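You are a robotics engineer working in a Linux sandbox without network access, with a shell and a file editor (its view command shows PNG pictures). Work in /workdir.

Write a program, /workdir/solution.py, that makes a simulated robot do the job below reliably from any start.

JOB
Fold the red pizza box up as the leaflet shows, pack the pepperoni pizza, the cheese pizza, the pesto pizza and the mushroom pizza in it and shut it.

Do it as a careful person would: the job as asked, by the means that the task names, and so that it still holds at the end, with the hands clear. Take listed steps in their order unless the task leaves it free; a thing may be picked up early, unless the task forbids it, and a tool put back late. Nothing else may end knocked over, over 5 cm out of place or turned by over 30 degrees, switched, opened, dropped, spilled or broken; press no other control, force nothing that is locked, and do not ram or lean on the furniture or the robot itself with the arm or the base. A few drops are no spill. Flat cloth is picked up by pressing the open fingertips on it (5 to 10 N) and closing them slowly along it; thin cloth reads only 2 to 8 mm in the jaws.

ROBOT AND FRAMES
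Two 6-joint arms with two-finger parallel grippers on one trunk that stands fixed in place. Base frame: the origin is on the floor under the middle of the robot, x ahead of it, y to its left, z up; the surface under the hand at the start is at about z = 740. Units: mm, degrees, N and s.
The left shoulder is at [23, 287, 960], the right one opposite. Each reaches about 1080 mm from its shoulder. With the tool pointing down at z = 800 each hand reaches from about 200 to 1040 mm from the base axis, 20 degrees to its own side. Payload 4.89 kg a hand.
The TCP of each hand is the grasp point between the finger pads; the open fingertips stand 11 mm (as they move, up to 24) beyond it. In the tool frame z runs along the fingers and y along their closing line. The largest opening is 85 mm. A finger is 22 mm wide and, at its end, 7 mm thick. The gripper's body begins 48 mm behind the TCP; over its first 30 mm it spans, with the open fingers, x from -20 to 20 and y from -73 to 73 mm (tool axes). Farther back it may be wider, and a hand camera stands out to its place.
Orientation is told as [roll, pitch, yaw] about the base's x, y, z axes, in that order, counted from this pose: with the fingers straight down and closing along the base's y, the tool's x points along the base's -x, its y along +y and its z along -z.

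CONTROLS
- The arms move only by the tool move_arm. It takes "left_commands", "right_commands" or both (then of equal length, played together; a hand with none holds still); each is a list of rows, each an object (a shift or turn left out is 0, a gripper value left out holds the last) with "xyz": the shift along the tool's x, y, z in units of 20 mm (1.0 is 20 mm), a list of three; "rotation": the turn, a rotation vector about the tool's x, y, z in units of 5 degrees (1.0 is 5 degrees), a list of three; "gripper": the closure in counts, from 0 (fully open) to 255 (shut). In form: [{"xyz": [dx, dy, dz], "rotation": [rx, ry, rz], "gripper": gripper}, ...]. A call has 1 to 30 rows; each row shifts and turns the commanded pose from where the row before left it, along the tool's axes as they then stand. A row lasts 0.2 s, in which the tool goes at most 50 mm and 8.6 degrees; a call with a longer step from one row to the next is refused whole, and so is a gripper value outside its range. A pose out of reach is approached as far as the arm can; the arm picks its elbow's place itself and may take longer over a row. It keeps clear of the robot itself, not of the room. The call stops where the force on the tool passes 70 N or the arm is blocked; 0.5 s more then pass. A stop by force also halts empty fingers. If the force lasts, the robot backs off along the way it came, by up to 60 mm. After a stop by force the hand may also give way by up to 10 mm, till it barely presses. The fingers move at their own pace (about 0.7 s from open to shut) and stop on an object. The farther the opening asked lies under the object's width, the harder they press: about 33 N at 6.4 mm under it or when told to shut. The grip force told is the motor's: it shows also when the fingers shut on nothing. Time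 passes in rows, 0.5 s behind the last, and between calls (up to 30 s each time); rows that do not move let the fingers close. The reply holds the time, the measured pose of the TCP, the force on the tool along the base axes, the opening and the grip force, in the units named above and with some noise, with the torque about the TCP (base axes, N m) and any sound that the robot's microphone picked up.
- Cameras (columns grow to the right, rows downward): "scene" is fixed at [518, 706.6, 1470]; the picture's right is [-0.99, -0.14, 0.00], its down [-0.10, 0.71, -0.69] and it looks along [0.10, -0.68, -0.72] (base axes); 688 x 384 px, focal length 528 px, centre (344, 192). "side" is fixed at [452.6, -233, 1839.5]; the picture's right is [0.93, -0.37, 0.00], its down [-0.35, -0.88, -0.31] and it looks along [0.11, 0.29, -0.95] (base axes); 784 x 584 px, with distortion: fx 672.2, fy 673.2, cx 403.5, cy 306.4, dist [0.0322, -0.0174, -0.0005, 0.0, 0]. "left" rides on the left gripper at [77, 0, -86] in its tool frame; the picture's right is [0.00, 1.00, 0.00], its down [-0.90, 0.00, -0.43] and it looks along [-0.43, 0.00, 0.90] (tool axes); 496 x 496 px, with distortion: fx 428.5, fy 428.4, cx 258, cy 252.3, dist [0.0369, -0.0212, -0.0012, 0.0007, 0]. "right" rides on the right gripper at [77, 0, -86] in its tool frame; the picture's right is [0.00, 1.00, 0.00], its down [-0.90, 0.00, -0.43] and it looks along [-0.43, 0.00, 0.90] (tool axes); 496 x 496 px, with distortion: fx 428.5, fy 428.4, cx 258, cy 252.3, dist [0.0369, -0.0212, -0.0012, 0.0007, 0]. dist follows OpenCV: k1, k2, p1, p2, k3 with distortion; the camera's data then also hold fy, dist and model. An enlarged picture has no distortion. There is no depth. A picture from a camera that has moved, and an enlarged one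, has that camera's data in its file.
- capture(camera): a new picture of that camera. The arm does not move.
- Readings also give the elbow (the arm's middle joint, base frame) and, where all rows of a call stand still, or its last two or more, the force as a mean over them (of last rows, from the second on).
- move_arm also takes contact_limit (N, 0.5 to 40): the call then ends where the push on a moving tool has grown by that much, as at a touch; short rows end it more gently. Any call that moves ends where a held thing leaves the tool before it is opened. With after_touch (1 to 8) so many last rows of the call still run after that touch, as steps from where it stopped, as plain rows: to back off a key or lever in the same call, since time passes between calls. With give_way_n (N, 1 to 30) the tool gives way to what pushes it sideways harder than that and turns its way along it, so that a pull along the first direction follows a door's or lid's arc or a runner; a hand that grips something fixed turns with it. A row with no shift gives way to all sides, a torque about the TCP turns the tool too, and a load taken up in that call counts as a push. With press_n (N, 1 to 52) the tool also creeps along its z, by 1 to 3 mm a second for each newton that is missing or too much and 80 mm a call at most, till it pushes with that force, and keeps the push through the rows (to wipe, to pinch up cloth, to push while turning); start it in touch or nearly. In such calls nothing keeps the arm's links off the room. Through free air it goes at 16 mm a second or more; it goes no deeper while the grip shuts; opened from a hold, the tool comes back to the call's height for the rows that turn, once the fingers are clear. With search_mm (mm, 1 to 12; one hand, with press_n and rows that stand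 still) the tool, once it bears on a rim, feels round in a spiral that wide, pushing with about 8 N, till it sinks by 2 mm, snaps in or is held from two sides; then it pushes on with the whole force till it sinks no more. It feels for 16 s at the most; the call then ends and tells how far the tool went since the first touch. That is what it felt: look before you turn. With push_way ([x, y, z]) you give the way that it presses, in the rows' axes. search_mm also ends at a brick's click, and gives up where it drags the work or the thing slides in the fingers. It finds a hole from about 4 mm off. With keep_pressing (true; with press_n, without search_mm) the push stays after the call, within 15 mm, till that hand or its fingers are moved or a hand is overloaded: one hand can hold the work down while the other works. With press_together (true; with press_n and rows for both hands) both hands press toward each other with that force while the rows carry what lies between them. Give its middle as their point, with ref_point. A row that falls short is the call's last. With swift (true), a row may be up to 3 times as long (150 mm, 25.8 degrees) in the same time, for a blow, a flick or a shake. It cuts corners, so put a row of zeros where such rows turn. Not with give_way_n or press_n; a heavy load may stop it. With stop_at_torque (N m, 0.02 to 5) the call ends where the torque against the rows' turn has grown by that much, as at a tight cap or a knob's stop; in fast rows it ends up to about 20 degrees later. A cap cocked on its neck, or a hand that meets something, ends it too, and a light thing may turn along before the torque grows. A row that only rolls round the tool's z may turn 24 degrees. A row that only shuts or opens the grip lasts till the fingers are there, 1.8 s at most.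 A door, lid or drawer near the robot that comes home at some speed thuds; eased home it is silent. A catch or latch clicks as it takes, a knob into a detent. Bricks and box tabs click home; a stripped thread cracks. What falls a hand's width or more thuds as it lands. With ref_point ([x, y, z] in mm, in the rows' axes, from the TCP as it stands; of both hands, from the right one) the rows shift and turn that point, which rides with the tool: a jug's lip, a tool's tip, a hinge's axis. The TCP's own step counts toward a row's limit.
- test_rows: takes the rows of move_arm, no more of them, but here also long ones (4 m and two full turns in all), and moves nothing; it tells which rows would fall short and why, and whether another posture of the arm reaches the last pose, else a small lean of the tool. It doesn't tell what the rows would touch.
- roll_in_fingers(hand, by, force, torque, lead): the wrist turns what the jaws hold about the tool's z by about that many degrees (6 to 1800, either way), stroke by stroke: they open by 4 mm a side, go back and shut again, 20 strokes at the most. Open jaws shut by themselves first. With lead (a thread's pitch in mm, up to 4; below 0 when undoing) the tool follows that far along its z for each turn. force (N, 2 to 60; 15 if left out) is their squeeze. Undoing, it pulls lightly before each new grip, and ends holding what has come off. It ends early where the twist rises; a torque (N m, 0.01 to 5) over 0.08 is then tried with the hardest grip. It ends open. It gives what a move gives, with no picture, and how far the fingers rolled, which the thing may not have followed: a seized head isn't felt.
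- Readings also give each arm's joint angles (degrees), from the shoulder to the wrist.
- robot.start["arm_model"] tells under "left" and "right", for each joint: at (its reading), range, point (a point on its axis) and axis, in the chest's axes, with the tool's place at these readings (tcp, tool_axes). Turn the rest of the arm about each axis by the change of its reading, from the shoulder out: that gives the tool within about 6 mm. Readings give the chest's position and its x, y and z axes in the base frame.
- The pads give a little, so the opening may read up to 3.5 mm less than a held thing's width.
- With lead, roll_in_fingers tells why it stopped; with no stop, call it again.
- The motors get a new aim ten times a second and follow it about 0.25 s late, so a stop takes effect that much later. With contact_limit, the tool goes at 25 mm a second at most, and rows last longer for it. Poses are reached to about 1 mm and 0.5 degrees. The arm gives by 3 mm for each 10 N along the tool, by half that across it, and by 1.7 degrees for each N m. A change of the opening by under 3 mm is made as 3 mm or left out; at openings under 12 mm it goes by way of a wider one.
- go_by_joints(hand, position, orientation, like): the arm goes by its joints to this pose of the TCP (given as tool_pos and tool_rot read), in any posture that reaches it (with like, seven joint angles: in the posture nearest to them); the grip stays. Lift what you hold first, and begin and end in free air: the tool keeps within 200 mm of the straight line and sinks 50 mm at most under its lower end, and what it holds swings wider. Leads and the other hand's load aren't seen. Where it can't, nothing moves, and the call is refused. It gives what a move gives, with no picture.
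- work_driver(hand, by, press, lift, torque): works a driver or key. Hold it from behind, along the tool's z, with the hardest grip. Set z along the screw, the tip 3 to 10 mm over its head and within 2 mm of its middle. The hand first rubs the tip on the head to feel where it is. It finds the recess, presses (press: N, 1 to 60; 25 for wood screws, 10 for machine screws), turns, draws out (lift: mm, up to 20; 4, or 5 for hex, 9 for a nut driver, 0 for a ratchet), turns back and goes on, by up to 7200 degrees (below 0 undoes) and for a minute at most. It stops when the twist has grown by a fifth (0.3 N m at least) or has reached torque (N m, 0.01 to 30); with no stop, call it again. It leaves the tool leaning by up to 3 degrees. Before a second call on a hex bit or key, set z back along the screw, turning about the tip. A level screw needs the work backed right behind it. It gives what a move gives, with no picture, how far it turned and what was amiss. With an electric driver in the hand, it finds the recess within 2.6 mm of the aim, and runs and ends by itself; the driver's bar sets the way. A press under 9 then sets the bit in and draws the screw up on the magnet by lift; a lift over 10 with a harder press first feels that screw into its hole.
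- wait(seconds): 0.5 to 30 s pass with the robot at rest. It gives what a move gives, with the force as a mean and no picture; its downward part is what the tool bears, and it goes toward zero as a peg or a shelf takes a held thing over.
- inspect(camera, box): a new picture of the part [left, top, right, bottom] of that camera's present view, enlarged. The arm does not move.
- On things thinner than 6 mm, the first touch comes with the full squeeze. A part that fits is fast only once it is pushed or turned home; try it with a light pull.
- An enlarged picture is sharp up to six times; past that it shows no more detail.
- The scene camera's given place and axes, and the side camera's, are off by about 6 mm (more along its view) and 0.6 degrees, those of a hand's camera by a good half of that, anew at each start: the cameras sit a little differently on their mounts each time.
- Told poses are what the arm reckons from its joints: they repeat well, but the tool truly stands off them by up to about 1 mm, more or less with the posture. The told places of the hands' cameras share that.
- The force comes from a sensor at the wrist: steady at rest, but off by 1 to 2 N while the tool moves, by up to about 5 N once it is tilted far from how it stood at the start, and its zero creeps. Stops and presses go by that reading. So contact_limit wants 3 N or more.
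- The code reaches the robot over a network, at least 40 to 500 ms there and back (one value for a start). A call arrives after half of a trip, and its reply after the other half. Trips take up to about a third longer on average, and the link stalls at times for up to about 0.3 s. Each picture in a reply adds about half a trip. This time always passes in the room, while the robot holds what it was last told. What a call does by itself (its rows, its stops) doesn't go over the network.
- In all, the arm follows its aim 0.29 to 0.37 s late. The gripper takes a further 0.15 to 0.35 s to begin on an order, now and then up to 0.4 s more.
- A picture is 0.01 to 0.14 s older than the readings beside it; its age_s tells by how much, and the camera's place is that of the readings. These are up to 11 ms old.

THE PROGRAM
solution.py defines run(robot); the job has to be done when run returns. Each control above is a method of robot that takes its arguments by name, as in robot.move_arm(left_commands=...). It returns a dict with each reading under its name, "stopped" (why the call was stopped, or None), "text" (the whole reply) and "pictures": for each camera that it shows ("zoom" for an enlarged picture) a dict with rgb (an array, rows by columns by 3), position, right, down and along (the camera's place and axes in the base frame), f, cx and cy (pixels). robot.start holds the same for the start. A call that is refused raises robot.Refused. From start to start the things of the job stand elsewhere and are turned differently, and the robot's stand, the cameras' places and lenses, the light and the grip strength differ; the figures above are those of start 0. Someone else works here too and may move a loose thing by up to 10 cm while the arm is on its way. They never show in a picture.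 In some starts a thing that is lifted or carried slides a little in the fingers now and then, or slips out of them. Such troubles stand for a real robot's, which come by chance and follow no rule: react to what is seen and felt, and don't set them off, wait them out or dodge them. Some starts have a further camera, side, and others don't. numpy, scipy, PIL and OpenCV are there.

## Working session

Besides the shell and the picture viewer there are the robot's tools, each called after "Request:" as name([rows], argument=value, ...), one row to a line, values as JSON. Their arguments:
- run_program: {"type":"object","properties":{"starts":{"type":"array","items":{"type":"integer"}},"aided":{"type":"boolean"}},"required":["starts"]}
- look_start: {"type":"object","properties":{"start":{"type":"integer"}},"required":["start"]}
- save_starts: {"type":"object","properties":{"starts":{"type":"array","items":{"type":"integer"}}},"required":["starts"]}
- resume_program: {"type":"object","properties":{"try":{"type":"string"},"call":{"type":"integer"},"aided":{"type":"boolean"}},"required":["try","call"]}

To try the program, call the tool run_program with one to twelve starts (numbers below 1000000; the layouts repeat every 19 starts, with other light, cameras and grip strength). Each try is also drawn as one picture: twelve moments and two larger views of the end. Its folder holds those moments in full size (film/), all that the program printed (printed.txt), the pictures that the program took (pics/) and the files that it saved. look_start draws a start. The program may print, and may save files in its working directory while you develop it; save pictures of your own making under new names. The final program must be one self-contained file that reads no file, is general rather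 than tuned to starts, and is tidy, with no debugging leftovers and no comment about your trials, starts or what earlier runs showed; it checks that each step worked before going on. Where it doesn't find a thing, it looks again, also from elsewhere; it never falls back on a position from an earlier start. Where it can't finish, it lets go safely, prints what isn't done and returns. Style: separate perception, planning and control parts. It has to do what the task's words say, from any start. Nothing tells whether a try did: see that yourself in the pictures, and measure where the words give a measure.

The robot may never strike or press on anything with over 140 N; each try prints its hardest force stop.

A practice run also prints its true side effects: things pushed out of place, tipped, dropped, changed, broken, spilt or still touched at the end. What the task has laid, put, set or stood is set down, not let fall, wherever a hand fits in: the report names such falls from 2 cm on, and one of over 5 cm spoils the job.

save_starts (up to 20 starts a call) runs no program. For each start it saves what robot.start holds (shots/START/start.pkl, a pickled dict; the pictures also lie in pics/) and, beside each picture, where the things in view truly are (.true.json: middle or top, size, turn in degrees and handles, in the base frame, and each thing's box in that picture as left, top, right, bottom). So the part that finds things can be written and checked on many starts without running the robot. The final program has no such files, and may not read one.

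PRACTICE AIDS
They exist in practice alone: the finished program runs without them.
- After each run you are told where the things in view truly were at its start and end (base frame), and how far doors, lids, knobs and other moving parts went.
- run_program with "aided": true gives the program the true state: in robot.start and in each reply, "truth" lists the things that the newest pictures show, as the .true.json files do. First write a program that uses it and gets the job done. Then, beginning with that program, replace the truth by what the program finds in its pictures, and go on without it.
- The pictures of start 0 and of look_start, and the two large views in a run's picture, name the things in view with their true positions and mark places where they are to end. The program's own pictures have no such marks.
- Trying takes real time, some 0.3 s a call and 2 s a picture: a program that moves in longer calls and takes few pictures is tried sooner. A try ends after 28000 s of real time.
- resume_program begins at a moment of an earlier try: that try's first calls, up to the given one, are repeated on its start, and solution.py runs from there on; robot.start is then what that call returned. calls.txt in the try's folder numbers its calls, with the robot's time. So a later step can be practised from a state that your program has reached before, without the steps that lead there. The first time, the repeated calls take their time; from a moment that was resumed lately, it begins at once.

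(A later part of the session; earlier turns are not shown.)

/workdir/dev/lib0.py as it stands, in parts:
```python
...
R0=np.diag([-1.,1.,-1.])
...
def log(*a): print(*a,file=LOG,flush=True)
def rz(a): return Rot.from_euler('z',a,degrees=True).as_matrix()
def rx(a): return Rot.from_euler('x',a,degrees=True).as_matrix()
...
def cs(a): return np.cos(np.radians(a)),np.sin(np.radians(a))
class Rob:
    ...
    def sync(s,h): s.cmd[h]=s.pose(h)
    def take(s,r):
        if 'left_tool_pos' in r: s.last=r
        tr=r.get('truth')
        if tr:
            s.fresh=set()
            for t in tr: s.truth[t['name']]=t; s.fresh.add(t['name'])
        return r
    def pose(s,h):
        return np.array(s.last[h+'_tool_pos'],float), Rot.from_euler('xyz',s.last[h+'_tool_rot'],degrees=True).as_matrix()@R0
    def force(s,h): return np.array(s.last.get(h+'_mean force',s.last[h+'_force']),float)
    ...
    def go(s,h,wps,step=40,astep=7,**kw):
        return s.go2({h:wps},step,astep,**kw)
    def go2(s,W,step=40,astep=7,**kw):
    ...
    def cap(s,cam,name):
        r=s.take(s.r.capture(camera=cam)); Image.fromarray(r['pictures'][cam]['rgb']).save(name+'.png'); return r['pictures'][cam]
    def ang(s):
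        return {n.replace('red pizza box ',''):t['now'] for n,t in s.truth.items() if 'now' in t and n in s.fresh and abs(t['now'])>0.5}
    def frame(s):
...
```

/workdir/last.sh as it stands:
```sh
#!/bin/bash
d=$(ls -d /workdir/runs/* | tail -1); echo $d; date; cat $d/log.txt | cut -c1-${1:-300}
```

View /workdir/pics/grip.png

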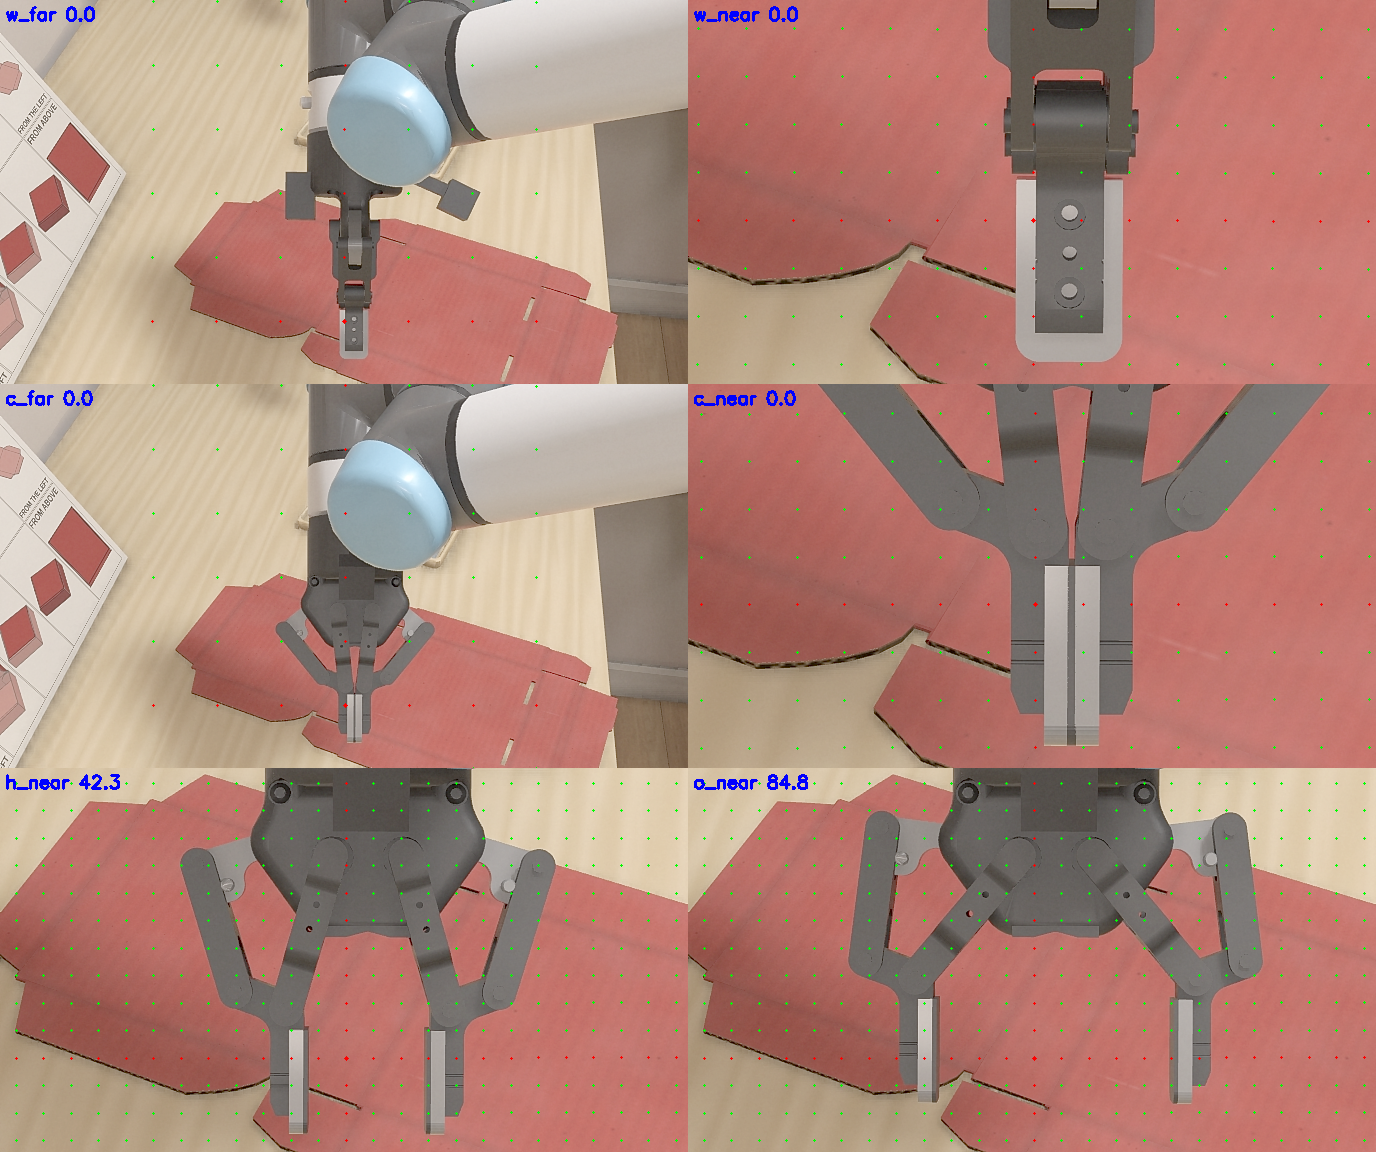

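View /workdir/runs/019_start3/film.png

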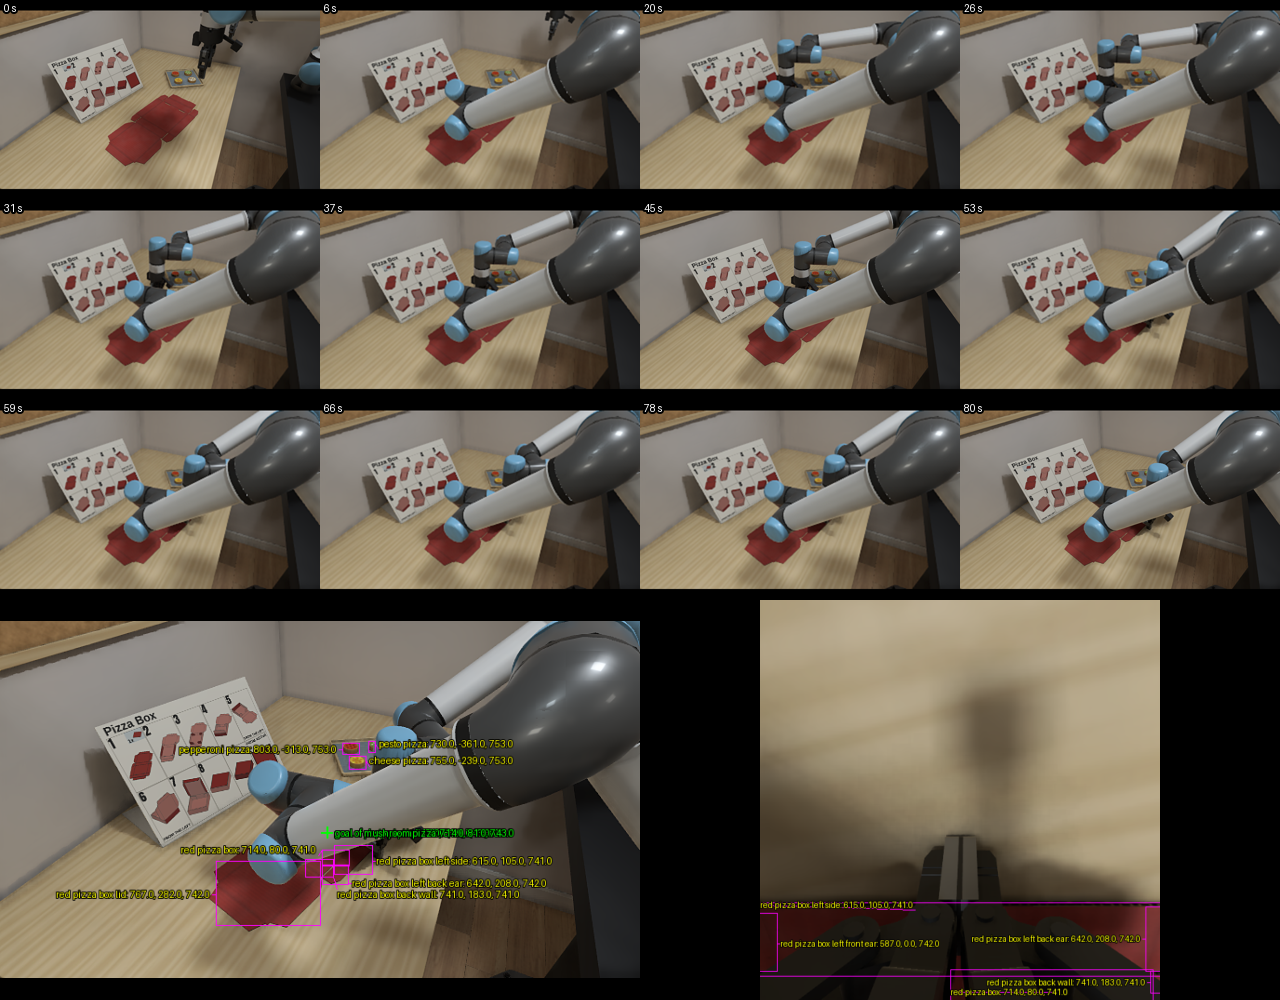

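```bash
cd /workdir; cat dev/showgrip.py; ls runs/019_start3 runs/019_start3/*/ | head -70
```

```text
import pickle,numpy as np,cv2,glob
d=sorted(glob.glob('/workdir/runs/*'))[-1]
o=pickle.load(open(d+'/grip.pkl','rb'))
ims=[]
for n,(c,p,R,w) in o.items():
    im=(255*(c['rgb']/255.)**0.55).astype(np.uint8).copy()
    def pr(P):
        q=P-c['position']; z=q@c['along']; return int(round(c['cx']+c['f']*(q@c['right'])/z)),int(round(c['cy']+c['f']*(q@c['down'])/z))
    ax=R[:,0] if n[0]=='w' else R[:,1]
    st=50 if 'far' in n else 10
    for a in range(-150,151,st):
        for z in range(-300,51,st):
            u=pr(p+ax*a+R[:,2]*z); cv2.circle(im,u,2 if a==0 and z==0 else 1,(255,0,0) if a==0 or z==0 else (0,255,0),-1)
    cv2.putText(im,n+' %.1f'%w,(5,20),0,.6,(0,0,255),2)
    ims.append(im)
H=np.vstack([np.hstack(ims[i:i+2]) for i in(0,2,4)])
cv2.imwrite('/workdir/pics/grip.png',H[...,::-1])
runs/019_start3:
calls.txt
end.png
film
film.png
log.txt
over1.png
pics
printed.txt
s.png
solution.py

runs/019_start3/film/:
00_0s.png
01_6s.png
02_20s.png
03_26s.png
04_31s.png
05_37s.png
06_45s.png
07_53s.png
08_59s.png
09_66s.png
10_78s.png
11_80s.png

runs/019_start3/pics/:
000_left.json
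000_left.png
000_right.json
000_right.png
000_scene.json
000_scene.png
000_side.json
000_side.png
007_side.json
007_side.png
025_scene.json
025_scene.png
030_side.json
030_side.png
048_side.json
048_side.png
```

```bash
cd /workdir; cat > dev/m1.py <<'EOF'
OTHER={'left':'right','right':'left'}
E={'left':1,'right':-1}
def look(b):
    b.take(b.r.capture(camera='side')); b.frame(); log('frame',b.C,b.yaw,b.ang())
def holdR(h): return rx(-35*E[h])@rz(-90*E[h])@R0
def hold(b,h,F=50,y=30):
    R=holdR(h); c=(11,0,24); y=E[h]*y
    b.go(h,[(*b.at((0,y+E[h]*110,160),R,c),255),b.at((0,y+E[h]*30,50),R,c),b.at((0,y,9),R,c)]+H); f0=b.force(h)
    b.go(h,[b.at((0,y,-5),R,c)],contact_limit=4)
    b.go(h,[(None,None)]*12,press_n=F,keep_pressing=True,push_way=(R.T@[0,0,-1.]).tolist())
    log('f0',b.B.T@f0); b.st('hold',h,c)
def release(b,h,y=30):
    R=holdR(h); c=(11,0,24); b.sync(h); y=E[h]*y
    b.go(h,[b.at((0,y,20),R,c)+(None,8),b.at((0,y+E[h]*30,70),R,c),b.at((0,y+E[h]*110,200),R,c)])
def lift(b,h,name,hinge,u,L,R,N,top=45):
    "friction lift; hinge: box xy, u: outward dir"
    u=np.array([u[0],u[1],0.]); hinge=np.array([hinge[0],hinge[1],0.])
    c=np.array([0,0,24.])-11*(R.T@u)
    P=lambda r,z: b.at(hinge+u*r+[0,0,z],R,c)
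    st=lambda t: b.st(t,h,c)
    def meas():
        p,Q=b.pose(h); q=b.B.T@(p+Q@c-b.C)-hinge; return q@u,(b.B.T@b.force(h))@u
    b.go(h,[(*P(L+5,100),255),P(L+5,10)]); st('free')
    b.go(h,[P(L+5,-3)],contact_limit=3); st('touch')
    for k in range(4):
        r=L-N/2.5
        b.go(h,[P(L,-1),P(r,-1)]+H,step=4); st('push')
        e,f=meas()
        if abs(f-N)>2:
            r-=(N-f)/2.5; b.go(h,[P(r,-1)]+H,step=4); st('push2'); e,f=meas()
        if k==0: d=e-L
        SQ=e-r
        def at(a,sq):
            c_,s_=cs(a); return P(d+(L-sq)*c_+1.3*s_,(L-sq*.5)*s_)
        b.go(h,[at(a,SQ if a<=30 else SQ*(50-a)/25) for a in range(5,top+1,5)]+H); st('arc')
        ok=meas()[1]>1.5
        b.go(h,[P(d+L+5,L*.5),P(d+L+5,-1 if not ok else 4)]+H); st('off')
        if ok: return d
def side(b,h,s):
    nm='right side' if s>0 else 'left side'
    R=R0; c=(11*s,0,24)
    d=lift(b,h,nm,(s*81.5,0),(s,0),41,R,24); log('d',d)
    if d is None: raise SystemExit
    y=E[h]*45
    P=lambda x,z: b.at((s*(x+d),y,z),R,c)
    st=lambda t: b.st(t,h,c)
    def at2(a):
        c,s_=cs(a)
        if a<=90: return P(81.5+41*c+1.3*s_,min(max(1,41*s_-8),33))
        return P(81.5+33*c+1.3*s_,1.3+33*s_-1.3*c)
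    b.go(h,[P(128,4)]+[at2(a) for a in np.arange(17,155,6)]+[at2(155)]); st(155)
    b.take(b.r.wait(seconds=8)); st('held')
    b.go(h,[at2(a) for a in np.arange(155,70,-8)]+[P(110,40),P(110,100)]); st('up')
def ear(b,h,s,e,A=153):
    R=R0; r=30 if e>0 else 33
    def P(a,z=14):
        c,s_=cs(a); d=np.array([-s*s_,e*c]); n=np.array([s*c,e*s_])
        hh=max(11*abs(n[0])+5.8*abs(n[1]),7*abs(n[0])+12.7*abs(n[1]))
        q=np.array([s*81.5,e*83.3])+r*d+(1.3+hh)*n
        return b.at((q[0],q[1],z),R)
    b.go(h,[(*P(-30,90),255),P(-30)]+[P(a) for a in np.arange(-20,A,8)]+[P(A)]); b.st(A,h)
    b.take(b.r.wait(seconds=8)); b.st('held',h)
    b.go(h,[P(a) for a in np.arange(A,75,-10)]+[P(75),P(75,90)]); b.st('up',h)
EOF
cat > dev/e9.py <<'EOF'
def run(robot):
    b=Rob(robot); b.frame()
    hold(b,'right')
    side(b,'left',1); look(b)
    side(b,'left',-1); look(b)
    for n,t in b.truth.items():
        if 'ear' in n or 'side' in n: log(n,b.B.T@(np.array(t.get('pivot',t.get('centre')))-b.C))
    ear(b,'left',-1,1); ear(b,'left',1,1); b.cap('left','l1'); look(b)
    hold(b,'left'); release(b,'right'); b.cap('right','r1'); look(b)
    ear(b,'right',-1,-1); ear(b,'right',1,-1); b.cap('right','r2'); look(b)
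EOF
cat dev/lib0.py dev/m1.py dev/e9.py > solution.py
```

```text
(no output)
```

Request:
run_program(starts=[3], aided=true)

```text
start 3: the program crashed; ended at 88 s after 31 calls; force stops 0; side effects: pizza box is still touched; picture: runs/020_start3/film.png
truly, at the start (base frame, mm): red pizza box middle [708.0, 80.0, 741.0], turned -15.0 degrees; pepperoni pizza middle [803.0, -313.0, 753.0], turned 124.0 degrees; red pizza box inside top [709.0, 81.0, 743.0], turned -15.0 degrees; cheese pizza middle [755.0, -239.0, 753.0], turned 164.0 degrees; pesto pizza middle [730.0, -361.0, 753.0], turned -156.0 degrees; mushroom pizza middle [681.0, -288.0, 753.0], turned -116.0 degrees; red pizza box left side middle [609.0, 106.0, 741.0], turned to 0.0 degrees (shut 90.0, open 0.0); red pizza box left back ear middle [637.0, 209.0, 741.0], turned to 0.0 degrees (shut 90.0, open 0.0); red pizza box left front ear middle [582.0, 1.0, 741.0], turned to -0.0 degrees (shut 90.0, open 0.0); pizza project tray middle [742.0, -300.0, 748.0], turned 124.0 degrees; red pizza box back wall middle [736.0, 183.0, 741.0], turned to -0.0 degrees (shut 90.0, open 0.0); red pizza box front wall middle [681.0, -24.0, 741.0], turned to -0.0 degrees (shut 90.0, open 0.0); red pizza box left lid wing middle [673.0, 308.0, 741.0], turned to 0.0 degrees (shut 90.0, open 0.0); red pizza box wall top middle [674.0, -47.0, 741.0], turned to -0.0 degrees (shut 90.0, open 0.0); red pizza box inner wall middle [668.0, -70.0, 741.0], turned to 0.0 degrees (shut 90.0, open 0.0); red pizza box lid middle [762.0, 282.0, 741.0], turned to 0.0 degrees (shut 90.0, open 0.0)
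truly, at the end (base frame, mm): red pizza box middle [714.0, 80.0, 741.0], turned -15.0 degrees; pepperoni pizza middle [803.0, -313.0, 753.0], turned 124.0 degrees; red pizza box inside top [714.0, 81.0, 743.0], turned -15.0 degrees; cheese pizza middle [755.0, -239.0, 753.0], turned 164.0 degrees; pesto pizza middle [730.0, -361.0, 753.0], turned -156.0 degrees; mushroom pizza middle [681.0, -288.0, 753.0], turned -116.0 degrees; red pizza box front wall middle [686.0, -24.0, 742.0], turned to 0.1 degrees (shut 90.0, open 0.0); red pizza box left side middle [634.0, 101.0, 762.0], turned to 86.7 degrees (shut 90.0, open 0.0); red pizza box right side middle [794.0, 58.0, 762.0], turned to 85.5 degrees (shut 90.0, open 0.0); red pizza box wall top middle [680.0, -47.0, 742.0], turned to -0.0 degrees (shut 90.0, open 0.0); red pizza box left front ear middle [601.0, -2.0, 762.0], turned to -13.1 degrees (shut 90.0, open 0.0); red pizza box right front ear middle [771.0, -48.0, 761.0], turned to -10.5 degrees (shut 90.0, open 0.0); red pizza box inner wall middle [674.0, -70.0, 742.0], turned to -0.0 degrees (shut 90.0, open 0.0); red pizza box left back ear middle [656.0, 205.0, 761.0], turned to -13.1 degrees (shut 90.0, open 0.0); red pizza box back wall middle [741.0, 183.0, 741.0], turned to 0.2 degrees (shut 90.0, open 0.0); red pizza box right back ear middle [825.0, 160.0, 761.0], turned to -10.4 degrees (shut 90.0, open 0.0)
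truly, parts that move: red pizza box left side turns from 90 (shut) to 0 (open) degrees: 0 at the start, 0 to 146.5 on the way, 86.7 at the end; red pizza box left back ear turns from 90 (shut) to 0 (open) degrees: 0 at the start, -27.9 to 0.1 on the way, -13.1 at the end; red pizza box left front ear turns from 90 (shut) to 0 (open) degrees: -0 at the start, -28 to -0 on the way, -13.1 at the end; red pizza box back wall turns from 90 (shut) to 0 (open) degrees: -0 at the start, -0 to 0.2 on the way, 0.2 at the end; red pizza box front wall turns from 90 (shut) to 0 (open) degrees: -0 at the start, -0 to 0.1 on the way, 0.1 at the end; red pizza box left lid wing turns from 90 (shut) to 0 (open) degrees: 0 at the start, 0 to 0 on the way, 0 at the end; red pizza box wall top turns from 90 (shut) to 0 (open) degrees: -0 at the start, -0 to -0 on the way, -0 at the end; red pizza box inner wall turns from 90 (shut) to 0 (open) degrees: 0 at the start, 0 to 0 on the way, -0 at the end
Traceback (most recent call last):
  File "solution.py", line 162, in run
    if 'ear' in n or 'side' in n: log(n,b.B.T@(np.array(t.get('pivot',t.get('centre')))-b.C))
                                               ~~~~~~~~~~~~~~~~~~~~~~~~~~~~~~~~~~~~~~~~^~~~
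TypeError: unsupported operand type(s) for -: 'NoneType' and 'float'
```

```bash
cd /workdir; ./last.sh | grep -v "stopped in row"
```

```text
/workdir/runs/020_start3
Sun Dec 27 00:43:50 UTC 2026
f0 [ 0.6  0.4 -0.6]
   hold [ -0.1 -30.5   2.2] [-9.  -5.2 40.5] {} [0.7 0.5 1. ] 0.1 0
   free [127.6   0.2   9.4] [-0.1  0.2  0.1] {} [0.7 0.5 1. ] 0.1 0
   touch [128.1   0.4  -0.6] [0.1 0.4 0.6] {} [0.7 0.5 1. ] 0.1 0
   push [122.3   0.3   2.5] [29.7 -0.7  0.5] {'right side': 4.7} [-0.2  0.3  1. ] 0.1 0
   push2 [122.3   0.5   2.1] [22.7 -0.4  0.8] {'right side': 4.2} [-0.2  0.3  1. ] 0.1 0
   arc [110.1   0.   28.2] [-0.   0.4  0.1] {'right side': 2.2} [-0.5  1.2  1. ] 0.1 0
   off [126.8  -0.2  -0.7] [-0.   0.2  1.1] {'right side': 2.2} [-0.5  1.2  1. ] 0.1 0
   push [121.8   0.3   2.3] [29.9 -1.5  1. ] {'right side': 6.5} [-0.5  1.2  1. ] 1.1 0
   push2 [122.    0.6   1.7] [22.6 -0.2  1.3] {'right side': 5.4} [-0.5  1.2  1. ] 1.1 0
   arc [111.3   0.5  26.6] [ 6.2  1.2 -1.9] {'right side': 44.5} [-0.5  1.2  1. ] 1.1 0
   off [126.7  -0.6   3.3] [0.5 0.  0.2] {'right side': 18.3} [-0.5  1.2  1. ] 1.1 0
d -0.24531103271132793
   155 [55.2 44.7 23. ] [ 7.7 -0.6 11.1] {'right side': 140.9, 'right front ear': -11.9, 'right back ear': -11.9} [-0.5  1.2  1. ] 1.1 0
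   held [53.9 44.7 21.1] [5.3 0.  9.5] {'right side': 144.7, 'right front ear': -24.5, 'right back ear': -24.5} [-0.5  1.2  1. ] 1.1 0
   up [109.8  45.4  99.4] [0.4 0.5 0.4] {'right side': 85.5, 'right front ear': -10.5, 'right back ear': -10.4} [0.5 1.5 1. ] 1.1 0
frame [708.8  81.  740. ] -14.2863004900872 {'right side': 85.5, 'right front ear': -10.5, 'right back ear': -10.4}
   free [-127.2    1.1   10.6] [-0.2  0.1  0.5] {'right side': 85.5, 'right front ear': -10.5, 'right back ear': -10.4} [0.2 0.1 1. ] 0.3 0
   touch [-128.     0.6   -0.4] [ 0.1 -0.5  1.6] {'right side': 85.5, 'right front ear': -10.5, 'right back ear': -10.4} [0.2 0.1 1. ] 0.3 0
   push [-119.2    0.6   -0.5] [-20.5   2.5   8. ] {'right side': 85.5, 'right front ear': -10.5, 'right back ear': -10.4} [ 2.4 -0.4  1. ] 0.3 0
   push2 [-118.6    0.4   -0.6] [-22.5   1.7   8.7] {'right side': 85.5, 'right front ear': -10.5, 'right back ear': -10.4} [ 3.4 -0.2  1. ] 0.3 0
   arc [-106.2   -0.1   28.1] [0.1 0.2 0.2] {'left side': 1.5, 'right side': 85.5, 'right front ear': -10.5, 'right back ear': -10.4} [4.3 0.1 1. ] -0.7 0
   off [-123.1    0.6   -0.5] [-0.5  0.2  2.1] {'left side': 1.5, 'right side': 85.5, 'right front ear': -10.5, 'right back ear': -10.4} [4.3 0.1 1. ] -0.7 0
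   push [-117.8    0.2   -0.5] [-17.3   2.2   8. ] {'left side': 1.4, 'right side': 85.5, 'right front ear': -10.5, 'right back ear': -10.4} [4.3 0.1 1. ] -0.7 0
   push2 [-117.5    0.3   -0.5] [-23.3   1.7   9.8] {'left side': 1.4, 'right side': 85.5, 'right front ear': -10.5, 'right back ear': -10.4} [4.3 0.1 1. ] -0.7 0
   arc [-105.4    0.3   28. ] [-1.7  0.1 -0.4] {'left side': 14.4, 'right side': 85.5, 'right front ear': -10.5, 'right back ear': -10.4} [4.3 0.1 1. ] -0.7 0
   off [-122.8    0.5    4.1] [-0.  -0.1  0.5] {'left side': 14.4, 'right side': 85.5, 'right front ear': -10.5, 'right back ear': -10.4} [4.3 0.1 1. ] -0.7 0
d -3.9348654287832687
   155 [-50.3  44.8  21. ] [-11.6   0.7  13.1] {'left side': 143.4, 'left back ear': -17.5, 'left front ear': -17.5, 'right side': 85.5, 'right front ear': -10.5, 'right back ear': -10.4} [5.3 0.3 1. ] -0.7 0
   held [-49.2  45.   19.7] [-8.   0.5  9.7] {'left side': 146.5, 'left back ear': -27.9, 'left front ear': -28.0, 'right side': 85.5, 'right front ear': -10.5, 'right back ear': -10.4} [5.3 0.3 1. ] -0.7 0
   up [-105.9   45.4   99.7] [-0.1 -0.   0.3] {'left side': 86.7, 'left back ear': -13.1, 'left front ear': -13.1, 'right side': 85.5, 'right front ear': -10.5, 'right back ear': -10.4} [5.3 0.3 1. ] -0.7 0
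frame [713.8  79.6 740. ] -14.7020007733677 {'left side': 86.7, 'left back ear': -13.1, 'left front ear': -13.1, 'right side': 85.5, 'right front ear': -10.5, 'right back ear': -10.4}
```

```bash
cd /workdir; python - <<'EOF'
s=open('dev/m1.py').read()
a=s.index('def hold(b'); c=s.index('def release')
s=s[:a]+'''F0={}
def give(b,h):
    p=b.cmd[h][0]; u=np.array([p[0]-60,p[1]-420*E[h],0]); u/=np.linalg.norm(u); t=np.array([-u[1],u[0],0]); z=np.array([0,0,1.])
    return .26*np.outer(u,u)+.2*np.outer(t,t)+.3*np.outer(z,z)+.1*(np.outer(u,z)+np.outer(z,u))
def load(b,h,F):
    F=b.B@np.array(F,float)
    for k in range(4):
        err=F-(b.force(h)-F0[h])
        if np.linalg.norm(err)<3: break
        b.go(h,[(b.cmd[h][0]-give(b,h)@err,None)]+H+H,step=4); b.st('load',h,(11,0,24))
def hold(b,h,F=45,y=28):
    R=holdR(h); c=(11,0,24); y=E[h]*y
    b.go(h,[(*b.at((0,y+E[h]*110,160),R,c),255),b.at((0,y+E[h]*30,50),R,c),b.at((0,y,9),R,c)]+H); F0[h]=b.force(h)
    b.go(h,[b.at((0,y,-5),R,c)],contact_limit=4)
    load(b,h,(0,0,F))
'''+s[c:]
s=s.replace("""        b.go(h,[at(a,SQ if a<=30 else SQ*(50-a)/25) for a in range(5,top+1,5)]+H); st('arc')
        ok=meas()[1]>1.5
        b.go(h,[P(d+L+5,L*.5),P(d+L+5,-1 if not ok else 4)]+H); st('off')
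        if ok: return d
""","""        b.go(h,[at(a,SQ) for a in range(5,36,5)]+[P(d+L*cs(a)[0]-sq,L*cs(a)[1]-lag) for a,sq,lag in ((42,SQ*.5,5),(50,0,6),(60,0,8))]+H); st('arc')
        if meas()[1]>2.5: return d
        b.go(h,[P(d+L+5,L*.6),P(d+L+5,-1)]+H); st('off')
""")
s=s.replace("""    d=lift(b,h,nm,(s*81.5,0),(s,0),41,R,24); log('d',d)""","""    load(b,OTHER[h],(-10*s,0,50))
    d=lift(b,h,nm,(s*81.5,-10*E[h]),(s,0),41,R,24); log('d',d); b.st('holder',OTHER[h],(11,0,24))""")
s=s.replace("b.go(h,[P(128,4)]+[at2(a) for a in np.arange(17,155,6)]+[at2(155)]); st(155)","b.go(h,[b.at((s*(d+125),-10*E[h],20),R,c),P(125,12)]+[at2(a) for a in np.arange(35,155,6)]+[at2(156)]); st(155)")
open('dev/m1.py','w').write(s)
s=open('dev/e9.py').read()
s=s.replace("if 'ear' in n or 'side' in n: log(n,b.B.T@(np.array(t.get('pivot',t.get('centre')))-b.C))","if ' ear' in n and t.get('pivot'): log(n,b.B.T@(np.array(t['pivot'])-b.C))\n    load(b,'right',(0,0,30))")
s=s.replace("hold(b,'left');","hold(b,'left',30);")
open('dev/e9.py','w').write(s)
EOF
cat dev/lib0.py dev/m1.py dev/e9.py > solution.py
```

```text
(no output)
```

Request:
run_program(starts=[3], aided=true)

```text
start 3: the program ran to its end; ended at 61 s after 27 calls; force stops 0; side effects: pizza box is still touched; picture: runs/021_start3/film.png
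truly, at the start (base frame, mm): red pizza box middle [708.0, 80.0, 741.0], turned -15.0 degrees; pepperoni pizza middle [803.0, -313.0, 753.0], turned 124.0 degrees; red pizza box inside top [709.0, 81.0, 743.0], turned -15.0 degrees; cheese pizza middle [755.0, -239.0, 753.0], turned 164.0 degrees; pesto pizza middle [730.0, -361.0, 753.0], turned -156.0 degrees; mushroom pizza middle [681.0, -288.0, 753.0], turned -116.0 degrees; red pizza box left side middle [609.0, 106.0, 741.0], turned to 0.0 degrees (shut 90.0, open 0.0); red pizza box left back ear middle [637.0, 209.0, 741.0], turned to 0.0 degrees (shut 90.0, open 0.0); red pizza box left front ear middle [582.0, 1.0, 741.0], turned to -0.0 degrees (shut 90.0, open 0.0); pizza project tray middle [742.0, -300.0, 748.0], turned 124.0 degrees; red pizza box back wall middle [736.0, 183.0, 741.0], turned to -0.0 degrees (shut 90.0, open 0.0); red pizza box front wall middle [681.0, -24.0, 741.0], turned to -0.0 degrees (shut 90.0, open 0.0); red pizza box left lid wing middle [673.0, 308.0, 741.0], turned to 0.0 degrees (shut 90.0, open 0.0); red pizza box wall top middle [674.0, -47.0, 741.0], turned to -0.0 degrees (shut 90.0, open 0.0); red pizza box inner wall middle [668.0, -70.0, 741.0], turned to 0.0 degrees (shut 90.0, open 0.0); red pizza box lid middle [762.0, 282.0, 741.0], turned to 0.0 degrees (shut 90.0, open 0.0)
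truly, at the end (base frame, mm): red pizza box middle [691.0, 86.0, 741.0], turned -15.0 degrees; pepperoni pizza middle [803.0, -313.0, 753.0], turned 124.0 degrees; red pizza box inside top [691.0, 87.0, 743.0], turned -15.0 degrees; cheese pizza middle [755.0, -239.0, 753.0], turned 164.0 degrees; pesto pizza middle [730.0, -361.0, 753.0], turned -156.0 degrees; mushroom pizza middle [681.0, -288.0, 753.0], turned -116.0 degrees; red pizza box right side middle [790.0, 59.0, 742.0], turned to 0.8 degrees (shut 90.0, open 0.0); red pizza box front wall middle [663.0, -18.0, 742.0], turned to 0.0 degrees (shut 90.0, open 0.0); red pizza box wall top middle [657.0, -41.0, 742.0], turned to -0.0 degrees (shut 90.0, open 0.0); red pizza box right front ear middle [761.0, -46.0, 742.0], turned to 0.0 degrees (shut 90.0, open 0.0); red pizza box inner wall middle [651.0, -64.0, 742.0], turned to -0.0 degrees (shut 90.0, open 0.0); red pizza box right back ear middle [817.0, 162.0, 742.0], turned to 0.1 degrees (shut 90.0, open 0.0); red pizza box left side middle [592.0, 112.0, 742.0], turned to 0.1 degrees (shut 90.0, open 0.0); red pizza box left front ear middle [564.0, 7.0, 742.0], turned to 0.0 degrees (shut 90.0, open 0.0); red pizza box back wall middle [719.0, 189.0, 741.0], turned to 0.0 degrees (shut 90.0, open 0.0); red pizza box left back ear middle [620.0, 215.0, 742.0], turned to 0.1 degrees (shut 90.0, open 0.0)
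truly, parts that move: red pizza box left side turns from 90 (shut) to 0 (open) degrees: 0 at the start, 0 to 0.1 on the way, 0.1 at the end; red pizza box left back ear turns from 90 (shut) to 0 (open) degrees: 0 at the start, 0 to 0.1 on the way, 0.1 at the end; red pizza box left front ear turns from 90 (shut) to 0 (open) degrees: -0 at the start, -0 to -0 on the way, 0 at the end; red pizza box back wall turns from 90 (shut) to 0 (open) degrees: -0 at the start, -0 to 0.1 on the way, 0 at the end; red pizza box front wall turns from 90 (shut) to 0 (open) degrees: -0 at the start, -0 to -0 on the way, 0 at the end; red pizza box left lid wing turns from 90 (shut) to 0 (open) degrees: 0 at the start, 0 to 0 on the way, 0 at the end; red pizza box wall top turns from 90 (shut) to 0 (open) degrees: -0 at the start, -0 to -0 on the way, -0 at the end; red pizza box inner wall turns from 90 (shut) to 0 (open) degrees: 0 at the start, 0 to 0 on the way, -0 at the end
```

```bash
cd /workdir; ./last.sh | grep -v "stopped in row" | sed "s/right /r/g; s/left /l/g; s/front /f/g; s/back /b/g; s/'//g"
```

```text
/workdir/runs/021_start3
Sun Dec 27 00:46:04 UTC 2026
   load [  0.2 -28.5   2.6] [ 2.5  8.  22.5] {} [-0.2  0.3  1. ] 0.1 0
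   load [  0.2 -28.6   2.5] [ 3.6  7.1 31.9] {} [-0.2  0.3  1. ] 0.1 0
   load [  0.2 -28.6   2.4] [ 0.3  4.4 38.2] {} [-0.2  0.3  1. ] 0.1 0
   load [  0.2 -28.6   2.4] [ 0.5  2.2 42.2] {} [-0.2  0.3  1. ] 0.1 0
   load [  0.2 -28.7   2.4] [-3.3  1.5 44.7] {} [-0.2  0.3  1. ] 0.1 0
   load [  0.3 -28.6   2.3] [-7.2  0.9 47.3] {} [-0.2  0.3  1. ] 0.1 0
   load [  0.3 -28.6   2.3] [-9.7 -1.3 49.9] {} [-0.2  0.3  1. ] 0.1 0
   free [127.5  -9.2  10. ] [-0.1  0.3  0.6] {} [-0.2  0.3  1. ] 0.1 0
   touch [127.7  -9.7  -0.8] [-1.1 -0.3  3.1] {} [0.7 0.5 1. ] 0.1 0
   push [114.8  -9.5  -0.9] [5.  0.8 3.6] {} [-7.8  1.3  1. ] 0.1 0
   push2 [108.1  -9.   -0.7] [5.1 0.3 3.2] {} [-15.    1.5   1. ] 0.1 0
   arc [ 87.5 -10.5  27.6] [-0.   0.3  0.2] {rside: 1.4} [-16.    1.2   1. ] 0.1 0
   off [113.  -10.1  -0.7] [0.4 0.3 0.2] {rside: 1.4} [-16.    1.2   1. ] 0.1 0
   push [113.1 -10.2  -0.8] [ 0.9 -0.1  1.3] {rside: 1.4} [-16.    1.2   1. ] 0.1 0
   push2 [104.4  -9.9  -0.1] [4.  0.8 0.3] {rside: 0.7} [-18.2   1.6   1. ] 0.1 0
   arc [ 87.5 -10.   27.6] [0.3 0.  0.2] {rside: 0.7} [-18.2   1.6   1. ] 0.1 0
   off [112.9  -9.8  -0.8] [0.4 0.2 0.6] {rside: 0.7} [-18.2   1.6   1. ] 0.1 0
   push [113.  -10.   -0.8] [0.8 0.3 1.6] {rside: 0.7} [-18.2   1.6   1. ] 0.1 0
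   push2 [104.3  -9.8  -0. ] [3.2 0.  0. ] {rside: 0.8} [-18.2   1.6   1. ] 0.1 0
   arc [ 87.  -10.1  27.3] [-0.  -0.   0.1] {rside: 0.8} [-18.2   1.6   1. ] 0.1 0
   off [113.5 -10.   -0.6] [0.2 0.2 0.6] {rside: 0.8} [-18.2   1.6   1. ] 0.1 0
   push [113.1 -10.   -0.4] [0.  0.2 0.7] {rside: 0.8} [-18.2   1.6   1. ] 0.1 0
   push2 [104.4  -9.9  -0.8] [ 2.6 -0.3  0.6] {rside: 0.7} [-18.2   1.6   1. ] 0.1 0
   arc [ 87.3 -10.1  27.5] [ 0.2  0.  -0.2] {rside: 0.8} [-18.2   1.6   1. ] 0.1 0
   off [112.9  -9.9  -0.7] [0.6 0.1 0.5] {rside: 0.8} [-18.2   1.6   1. ] 0.1 0
d None
   holder [  1.3 -28.    3.2] [-1.   0.1  4. ] {rside: 0.8} [-18.2   1.6   1. ] 0.1 0
```

```bash
cd /workdir; sed -i 's/return .26\*np.outer(u,u)+.2\*np.outer(t,t)+.3\*np.outer(z,z)+.1\*/return .4*np.outer(u,u)+.35*np.outer(t,t)+.58*np.outer(z,z)+.12*/' dev/m1.py; cat > dev/e10.py <<'EOF'
def run(robot):
    b=Rob(robot); b.frame()
    hold(b,'right')
    def S(t):
        log(t,b.B.T@b.force('right'),b.B.T@(b.cmd['right'][0]-b.pose('right')[0]))
    S('start')
    R=R0; P=lambda x,z: b.at((x,20,z),R)
    b.go2({'left':[(*P(150,100),255),P(150,10)],'right':H}); S('zero rows')
    b.go2({'left':H,'right':H}); S('zero rows')
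    b.cap('side','s'); b.go2({'left':H,'right':H}); S('capture')
    k=b.cmd['right']; b.go2({'left':[P(150,-5)],'right':[(None,None)]},contact_limit=3); b.cmd['right']=k; S('touch')
    b.go2({'left':H,'right':H}); S('zero rows')
    b.take(robot.wait(seconds=2)); S('wait')
    b.go2({'left':H,'right':H}); S('zero rows')
    b.go('left',[P(150,30)]); S('no rows')
    b.go2({'left':H,'right':H}); S('zero rows')
EOF
cat dev/lib0.py dev/m1.py dev/e10.py > solution.py
```

```text
(no output)
```

Request:
run_program(starts=[3], aided=true)

```text
start 3: the program ran to its end; ended at 27 s after 14 calls; force stops 0; side effects: pizza box is still touched; picture: runs/022_start3/film.png
truly, at the start (base frame, mm): red pizza box middle [708.0, 80.0, 741.0], turned -15.0 degrees; pepperoni pizza middle [803.0, -313.0, 753.0], turned 124.0 degrees; red pizza box inside top [709.0, 81.0, 743.0], turned -15.0 degrees; cheese pizza middle [755.0, -239.0, 753.0], turned 164.0 degrees; pesto pizza middle [730.0, -361.0, 753.0], turned -156.0 degrees; mushroom pizza middle [681.0, -288.0, 753.0], turned -116.0 degrees; red pizza box left side middle [609.0, 106.0, 741.0], turned to 0.0 degrees (shut 90.0, open 0.0); red pizza box left back ear middle [637.0, 209.0, 741.0], turned to 0.0 degrees (shut 90.0, open 0.0); red pizza box left front ear middle [582.0, 1.0, 741.0], turned to -0.0 degrees (shut 90.0, open 0.0); pizza project tray middle [742.0, -300.0, 748.0], turned 124.0 degrees; red pizza box back wall middle [736.0, 183.0, 741.0], turned to -0.0 degrees (shut 90.0, open 0.0); red pizza box front wall middle [681.0, -24.0, 741.0], turned to -0.0 degrees (shut 90.0, open 0.0); red pizza box left lid wing middle [673.0, 308.0, 741.0], turned to 0.0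 degrees (shut 90.0, open 0.0); red pizza box wall top middle [674.0, -47.0, 741.0], turned to -0.0 degrees (shut 90.0, open 0.0); red pizza box inner wall middle [668.0, -70.0, 741.0], turned to 0.0 degrees (shut 90.0, open 0.0); red pizza box lid middle [762.0, 282.0, 741.0], turned to 0.0 degrees (shut 90.0, open 0.0)
truly, at the end (base frame, mm): red pizza box middle [709.0, 80.0, 741.0], turned -15.0 degrees; pepperoni pizza middle [803.0, -313.0, 753.0], turned 124.0 degrees; red pizza box inside top [709.0, 82.0, 743.0], turned -15.0 degrees; cheese pizza middle [755.0, -239.0, 753.0], turned 164.0 degrees; pesto pizza middle [730.0, -361.0, 753.0], turned -156.0 degrees; mushroom pizza middle [681.0, -288.0, 753.0], turned -116.0 degrees; red pizza box right side middle [808.0, 54.0, 742.0], turned to 0.1 degrees (shut 90.0, open 0.0); red pizza box front wall middle [682.0, -24.0, 742.0], turned to 0.0 degrees (shut 90.0, open 0.0); red pizza box wall top middle [675.0, -47.0, 742.0], turned to -0.0 degrees (shut 90.0, open 0.0); red pizza box left side middle [610.0, 106.0, 742.0], turned to 0.1 degrees (shut 90.0, open 0.0); red pizza box right back ear middle [835.0, 157.0, 742.0], turned to 0.1 degrees (shut 90.0, open 0.0); red pizza box inner wall middle [669.0, -69.0, 742.0], turned to -0.0 degrees (shut 90.0, open 0.0); red pizza box left front ear middle [583.0, 1.0, 742.0], turned to 0.0 degrees (shut 90.0, open 0.0); red pizza box right front ear middle [780.0, -51.0, 742.0], turned to 0.0 degrees (shut 90.0, open 0.0); red pizza box back wall middle [737.0, 184.0, 741.0], turned to 0.0 degrees (shut 90.0, open 0.0); red pizza box left back ear middle [638.0, 209.0, 742.0], turned to 0.1 degrees (shut 90.0, open 0.0)
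truly, parts that move: red pizza box left side turns from 90 (shut) to 0 (open) degrees: 0 at the start, 0 to 0.1 on the way, 0.1 at the end; red pizza box left back ear turns from 90 (shut) to 0 (open) degrees: 0 at the start, 0 to 0.1 on the way, 0.1 at the end; red pizza box left front ear turns from 90 (shut) to 0 (open) degrees: -0 at the start, -0 to -0 on the way, 0 at the end; red pizza box back wall turns from 90 (shut) to 0 (open) degrees: -0 at the start, -0 to 0.1 on the way, 0 at the end; red pizza box front wall turns from 90 (shut) to 0 (open) degrees: -0 at the start, -0 to -0 on the way, 0 at the end; red pizza box left lid wing turns from 90 (shut) to 0 (open) degrees: 0 at the start, 0 to 0 on the way, 0 at the end; red pizza box wall top turns from 90 (shut) to 0 (open) degrees: -0 at the start, -0 to -0 on the way, -0 at the end; red pizza box inner wall turns from 90 (shut) to 0 (open) degrees: 0 at the start, 0 to 0 on the way, -0 at the end
```

```bash
cd /workdir; ./last.sh | sed "s/right /r/g; s/left /l/g; s/front /f/g; s/back /b/g; s/'//g"
```

```text
/workdir/runs/022_start3
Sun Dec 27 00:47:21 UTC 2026
  # ["stopped in row 1 (rhand): the force on the tool changed by as much as was asked; the commanded pose now lies on the rows line, as far along as the tool got"]
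   load [  0.1 -29.2   2.2] [-0.9  7.1 45.3] {} [-0.2  0.3  1. ] 0.1 0
   load [  0.1 -29.2   2.3] [-1.8 -0.2 44.7] {} [-0.2  0.3  1. ] 0.1 0
start [-1.8 -0.2 44.7] [ -3.1  -0.5 -23.7]
zero rows [-0.9 -2.7 44.8] [ -3.   -0.6 -23.7]
zero rows [-0.7 -2.8 44.6] [ -3.   -0.6 -23.7]
capture [-0.6 -2.8 44.5] [ -3.   -0.6 -23.7]
  # ["stopped in row 1 (lhand): the force on the tool changed by as much as was asked; the commanded pose now lies on the rows line, as far along as the tool got"]
touch [-1.2 -0.8  3.2] [ -3.6  -1.2 -24.6]
zero rows [-1. -1.  3.] [ -3.7  -1.2 -24.6]
wait [-0.9 -0.9  3. ] [ -3.7  -1.2 -24.6]
zero rows [-0.9 -0.9  3.1] [ -3.7  -1.3 -24.6]
no rows [-0.7 -0.6  3.1] [ -3.9  -1.4 -24.6]
zero rows [-0.6 -0.6  3.1] [ -3.9  -1.4 -24.6]
```

```bash
cd /workdir; python - <<'EOF'
s=open('dev/m1.py').read()
s=s.replace("""b.st('load',h,(11,0,24))
""","""b.st('load',h,(11,0,24))
    k=b.cmd[h]; b.go(h,H+H,press_n=float(F[2]),keep_pressing=True,push_way=(k[1].T@[0,0,-1.]).tolist()); b.st('kept',h,(11,0,24))
""")
open('dev/m1.py','w').write(s)
EOF
cat > dev/e10.py <<'EOF'
def run(robot):
    b=Rob(robot); b.frame()
    hold(b,'right')
    def S(t):
        log(t,b.B.T@b.force('right'),b.B.T@(b.cmd['right'][0]-b.pose('right')[0]))
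    S('start')
    R=R0; P=lambda x,z: b.at((x,20,z),R)
    b.go('left',[(*P(150,100),255),P(150,10)]); S('no rows')
    b.go('left',[P(150,-5)],contact_limit=3); S('touch')
    b.take(robot.wait(seconds=2)); S('wait')
    b.go('right',H+H); S('own zero rows')
    load(b,'right',(10,0,50))
    b.go('left',[P(150,30)]+H); S('no rows')
    b.go('left',[P(150,-5)],contact_limit=3); S('touch')
    b.take(robot.wait(seconds=8)); S('wait')
    load(b,'right',(-10,0,50))
    b.go('left',[P(150,30)]+H); S('no rows')
    b.take(robot.wait(seconds=8)); S('wait')
EOF
cat dev/lib0.py dev/m1.py dev/e10.py > solution.py
```

```text
(no output)
```

Request:
run_program(starts=[3], aided=true)

```text
start 3: the program ran to its end; ended at 55 s after 20 calls; force stops 0; side effects: pizza box is still touched; picture: runs/023_start3/film.png
truly, at the start (base frame, mm): red pizza box middle [708.0, 80.0, 741.0], turned -15.0 degrees; pepperoni pizza middle [803.0, -313.0, 753.0], turned 124.0 degrees; red pizza box inside top [709.0, 81.0, 743.0], turned -15.0 degrees; cheese pizza middle [755.0, -239.0, 753.0], turned 164.0 degrees; pesto pizza middle [730.0, -361.0, 753.0], turned -156.0 degrees; mushroom pizza middle [681.0, -288.0, 753.0], turned -116.0 degrees; red pizza box left side middle [609.0, 106.0, 741.0], turned to 0.0 degrees (shut 90.0, open 0.0); red pizza box left back ear middle [637.0, 209.0, 741.0], turned to 0.0 degrees (shut 90.0, open 0.0); red pizza box left front ear middle [582.0, 1.0, 741.0], turned to -0.0 degrees (shut 90.0, open 0.0); pizza project tray middle [742.0, -300.0, 748.0], turned 124.0 degrees; red pizza box back wall middle [736.0, 183.0, 741.0], turned to -0.0 degrees (shut 90.0, open 0.0); red pizza box front wall middle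 [681.0, -24.0, 741.0], turned to -0.0 degrees (shut 90.0, open 0.0); red pizza box left lid wing middle [673.0, 308.0, 741.0], turned to 0.0 degrees (shut 90.0, open 0.0); red pizza box wall top middle [674.0, -47.0, 741.0], turned to -0.0 degrees (shut 90.0, open 0.0); red pizza box inner wall middle [668.0, -70.0, 741.0], turned to 0.0 degrees (shut 90.0, open 0.0); red pizza box lid middle [762.0, 282.0, 741.0], turned to 0.0 degrees (shut 90.0, open 0.0)
truly, at the end (base frame, mm): red pizza box middle [708.0, 80.0, 741.0], turned -15.0 degrees; pepperoni pizza middle [803.0, -313.0, 753.0], turned 124.0 degrees; red pizza box inside top [709.0, 81.0, 743.0], turned -15.0 degrees; cheese pizza middle [755.0, -239.0, 753.0], turned 164.0 degrees; pesto pizza middle [730.0, -361.0, 753.0], turned -156.0 degrees; mushroom pizza middle [681.0, -288.0, 753.0], turned -116.0 degrees; red pizza box right side middle [807.0, 53.0, 741.0], turned to 0.1 degrees (shut 90.0, open 0.0); red pizza box front wall middle [681.0, -24.0, 741.0], turned to 0.1 degrees (shut 90.0, open 0.0); red pizza box wall top middle [674.0, -47.0, 742.0], turned to -0.0 degrees (shut 90.0, open 0.0); red pizza box left side middle [610.0, 106.0, 741.0], turned to 0.1 degrees (shut 90.0, open 0.0); red pizza box right back ear middle [834.0, 157.0, 742.0], turned to 0.1 degrees (shut 90.0, open 0.0); red pizza box inner wall middle [668.0, -70.0, 742.0], turned to -0.0 degrees (shut 90.0, open 0.0); red pizza box left front ear middle [582.0, 1.0, 742.0], turned to 0.0 degrees (shut 90.0, open 0.0); red pizza box right front ear middle [779.0, -52.0, 742.0], turned to 0.0 degrees (shut 90.0, open 0.0); red pizza box back wall middle [736.0, 183.0, 741.0], turned to 0.1 degrees (shut 90.0,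 open 0.0); red pizza box left back ear middle [637.0, 209.0, 742.0], turned to 0.1 degrees (shut 90.0, open 0.0)
truly, parts that move: red pizza box left side turns from 90 (shut) to 0 (open) degrees: 0 at the start, 0 to 0.1 on the way, 0.1 at the end; red pizza box left back ear turns from 90 (shut) to 0 (open) degrees: 0 at the start, 0 to 0.1 on the way, 0.1 at the end; red pizza box left front ear turns from 90 (shut) to 0 (open) degrees: -0 at the start, -0 to -0 on the way, 0 at the end; red pizza box back wall turns from 90 (shut) to 0 (open) degrees: -0 at the start, -0 to 0.1 on the way, 0.1 at the end; red pizza box front wall turns from 90 (shut) to 0 (open) degrees: -0 at the start, -0 to 0.1 on the way, 0.1 at the end; red pizza box left lid wing turns from 90 (shut) to 0 (open) degrees: 0 at the start, 0 to 0 on the way, 0 at the end; red pizza box wall top turns from 90 (shut) to 0 (open) degrees: -0 at the start, -0 to -0 on the way, -0 at the end; red pizza box inner wall turns from 90 (shut) to 0 (open) degrees: 0 at the start, 0 to 0 on the way, -0 at the end
```

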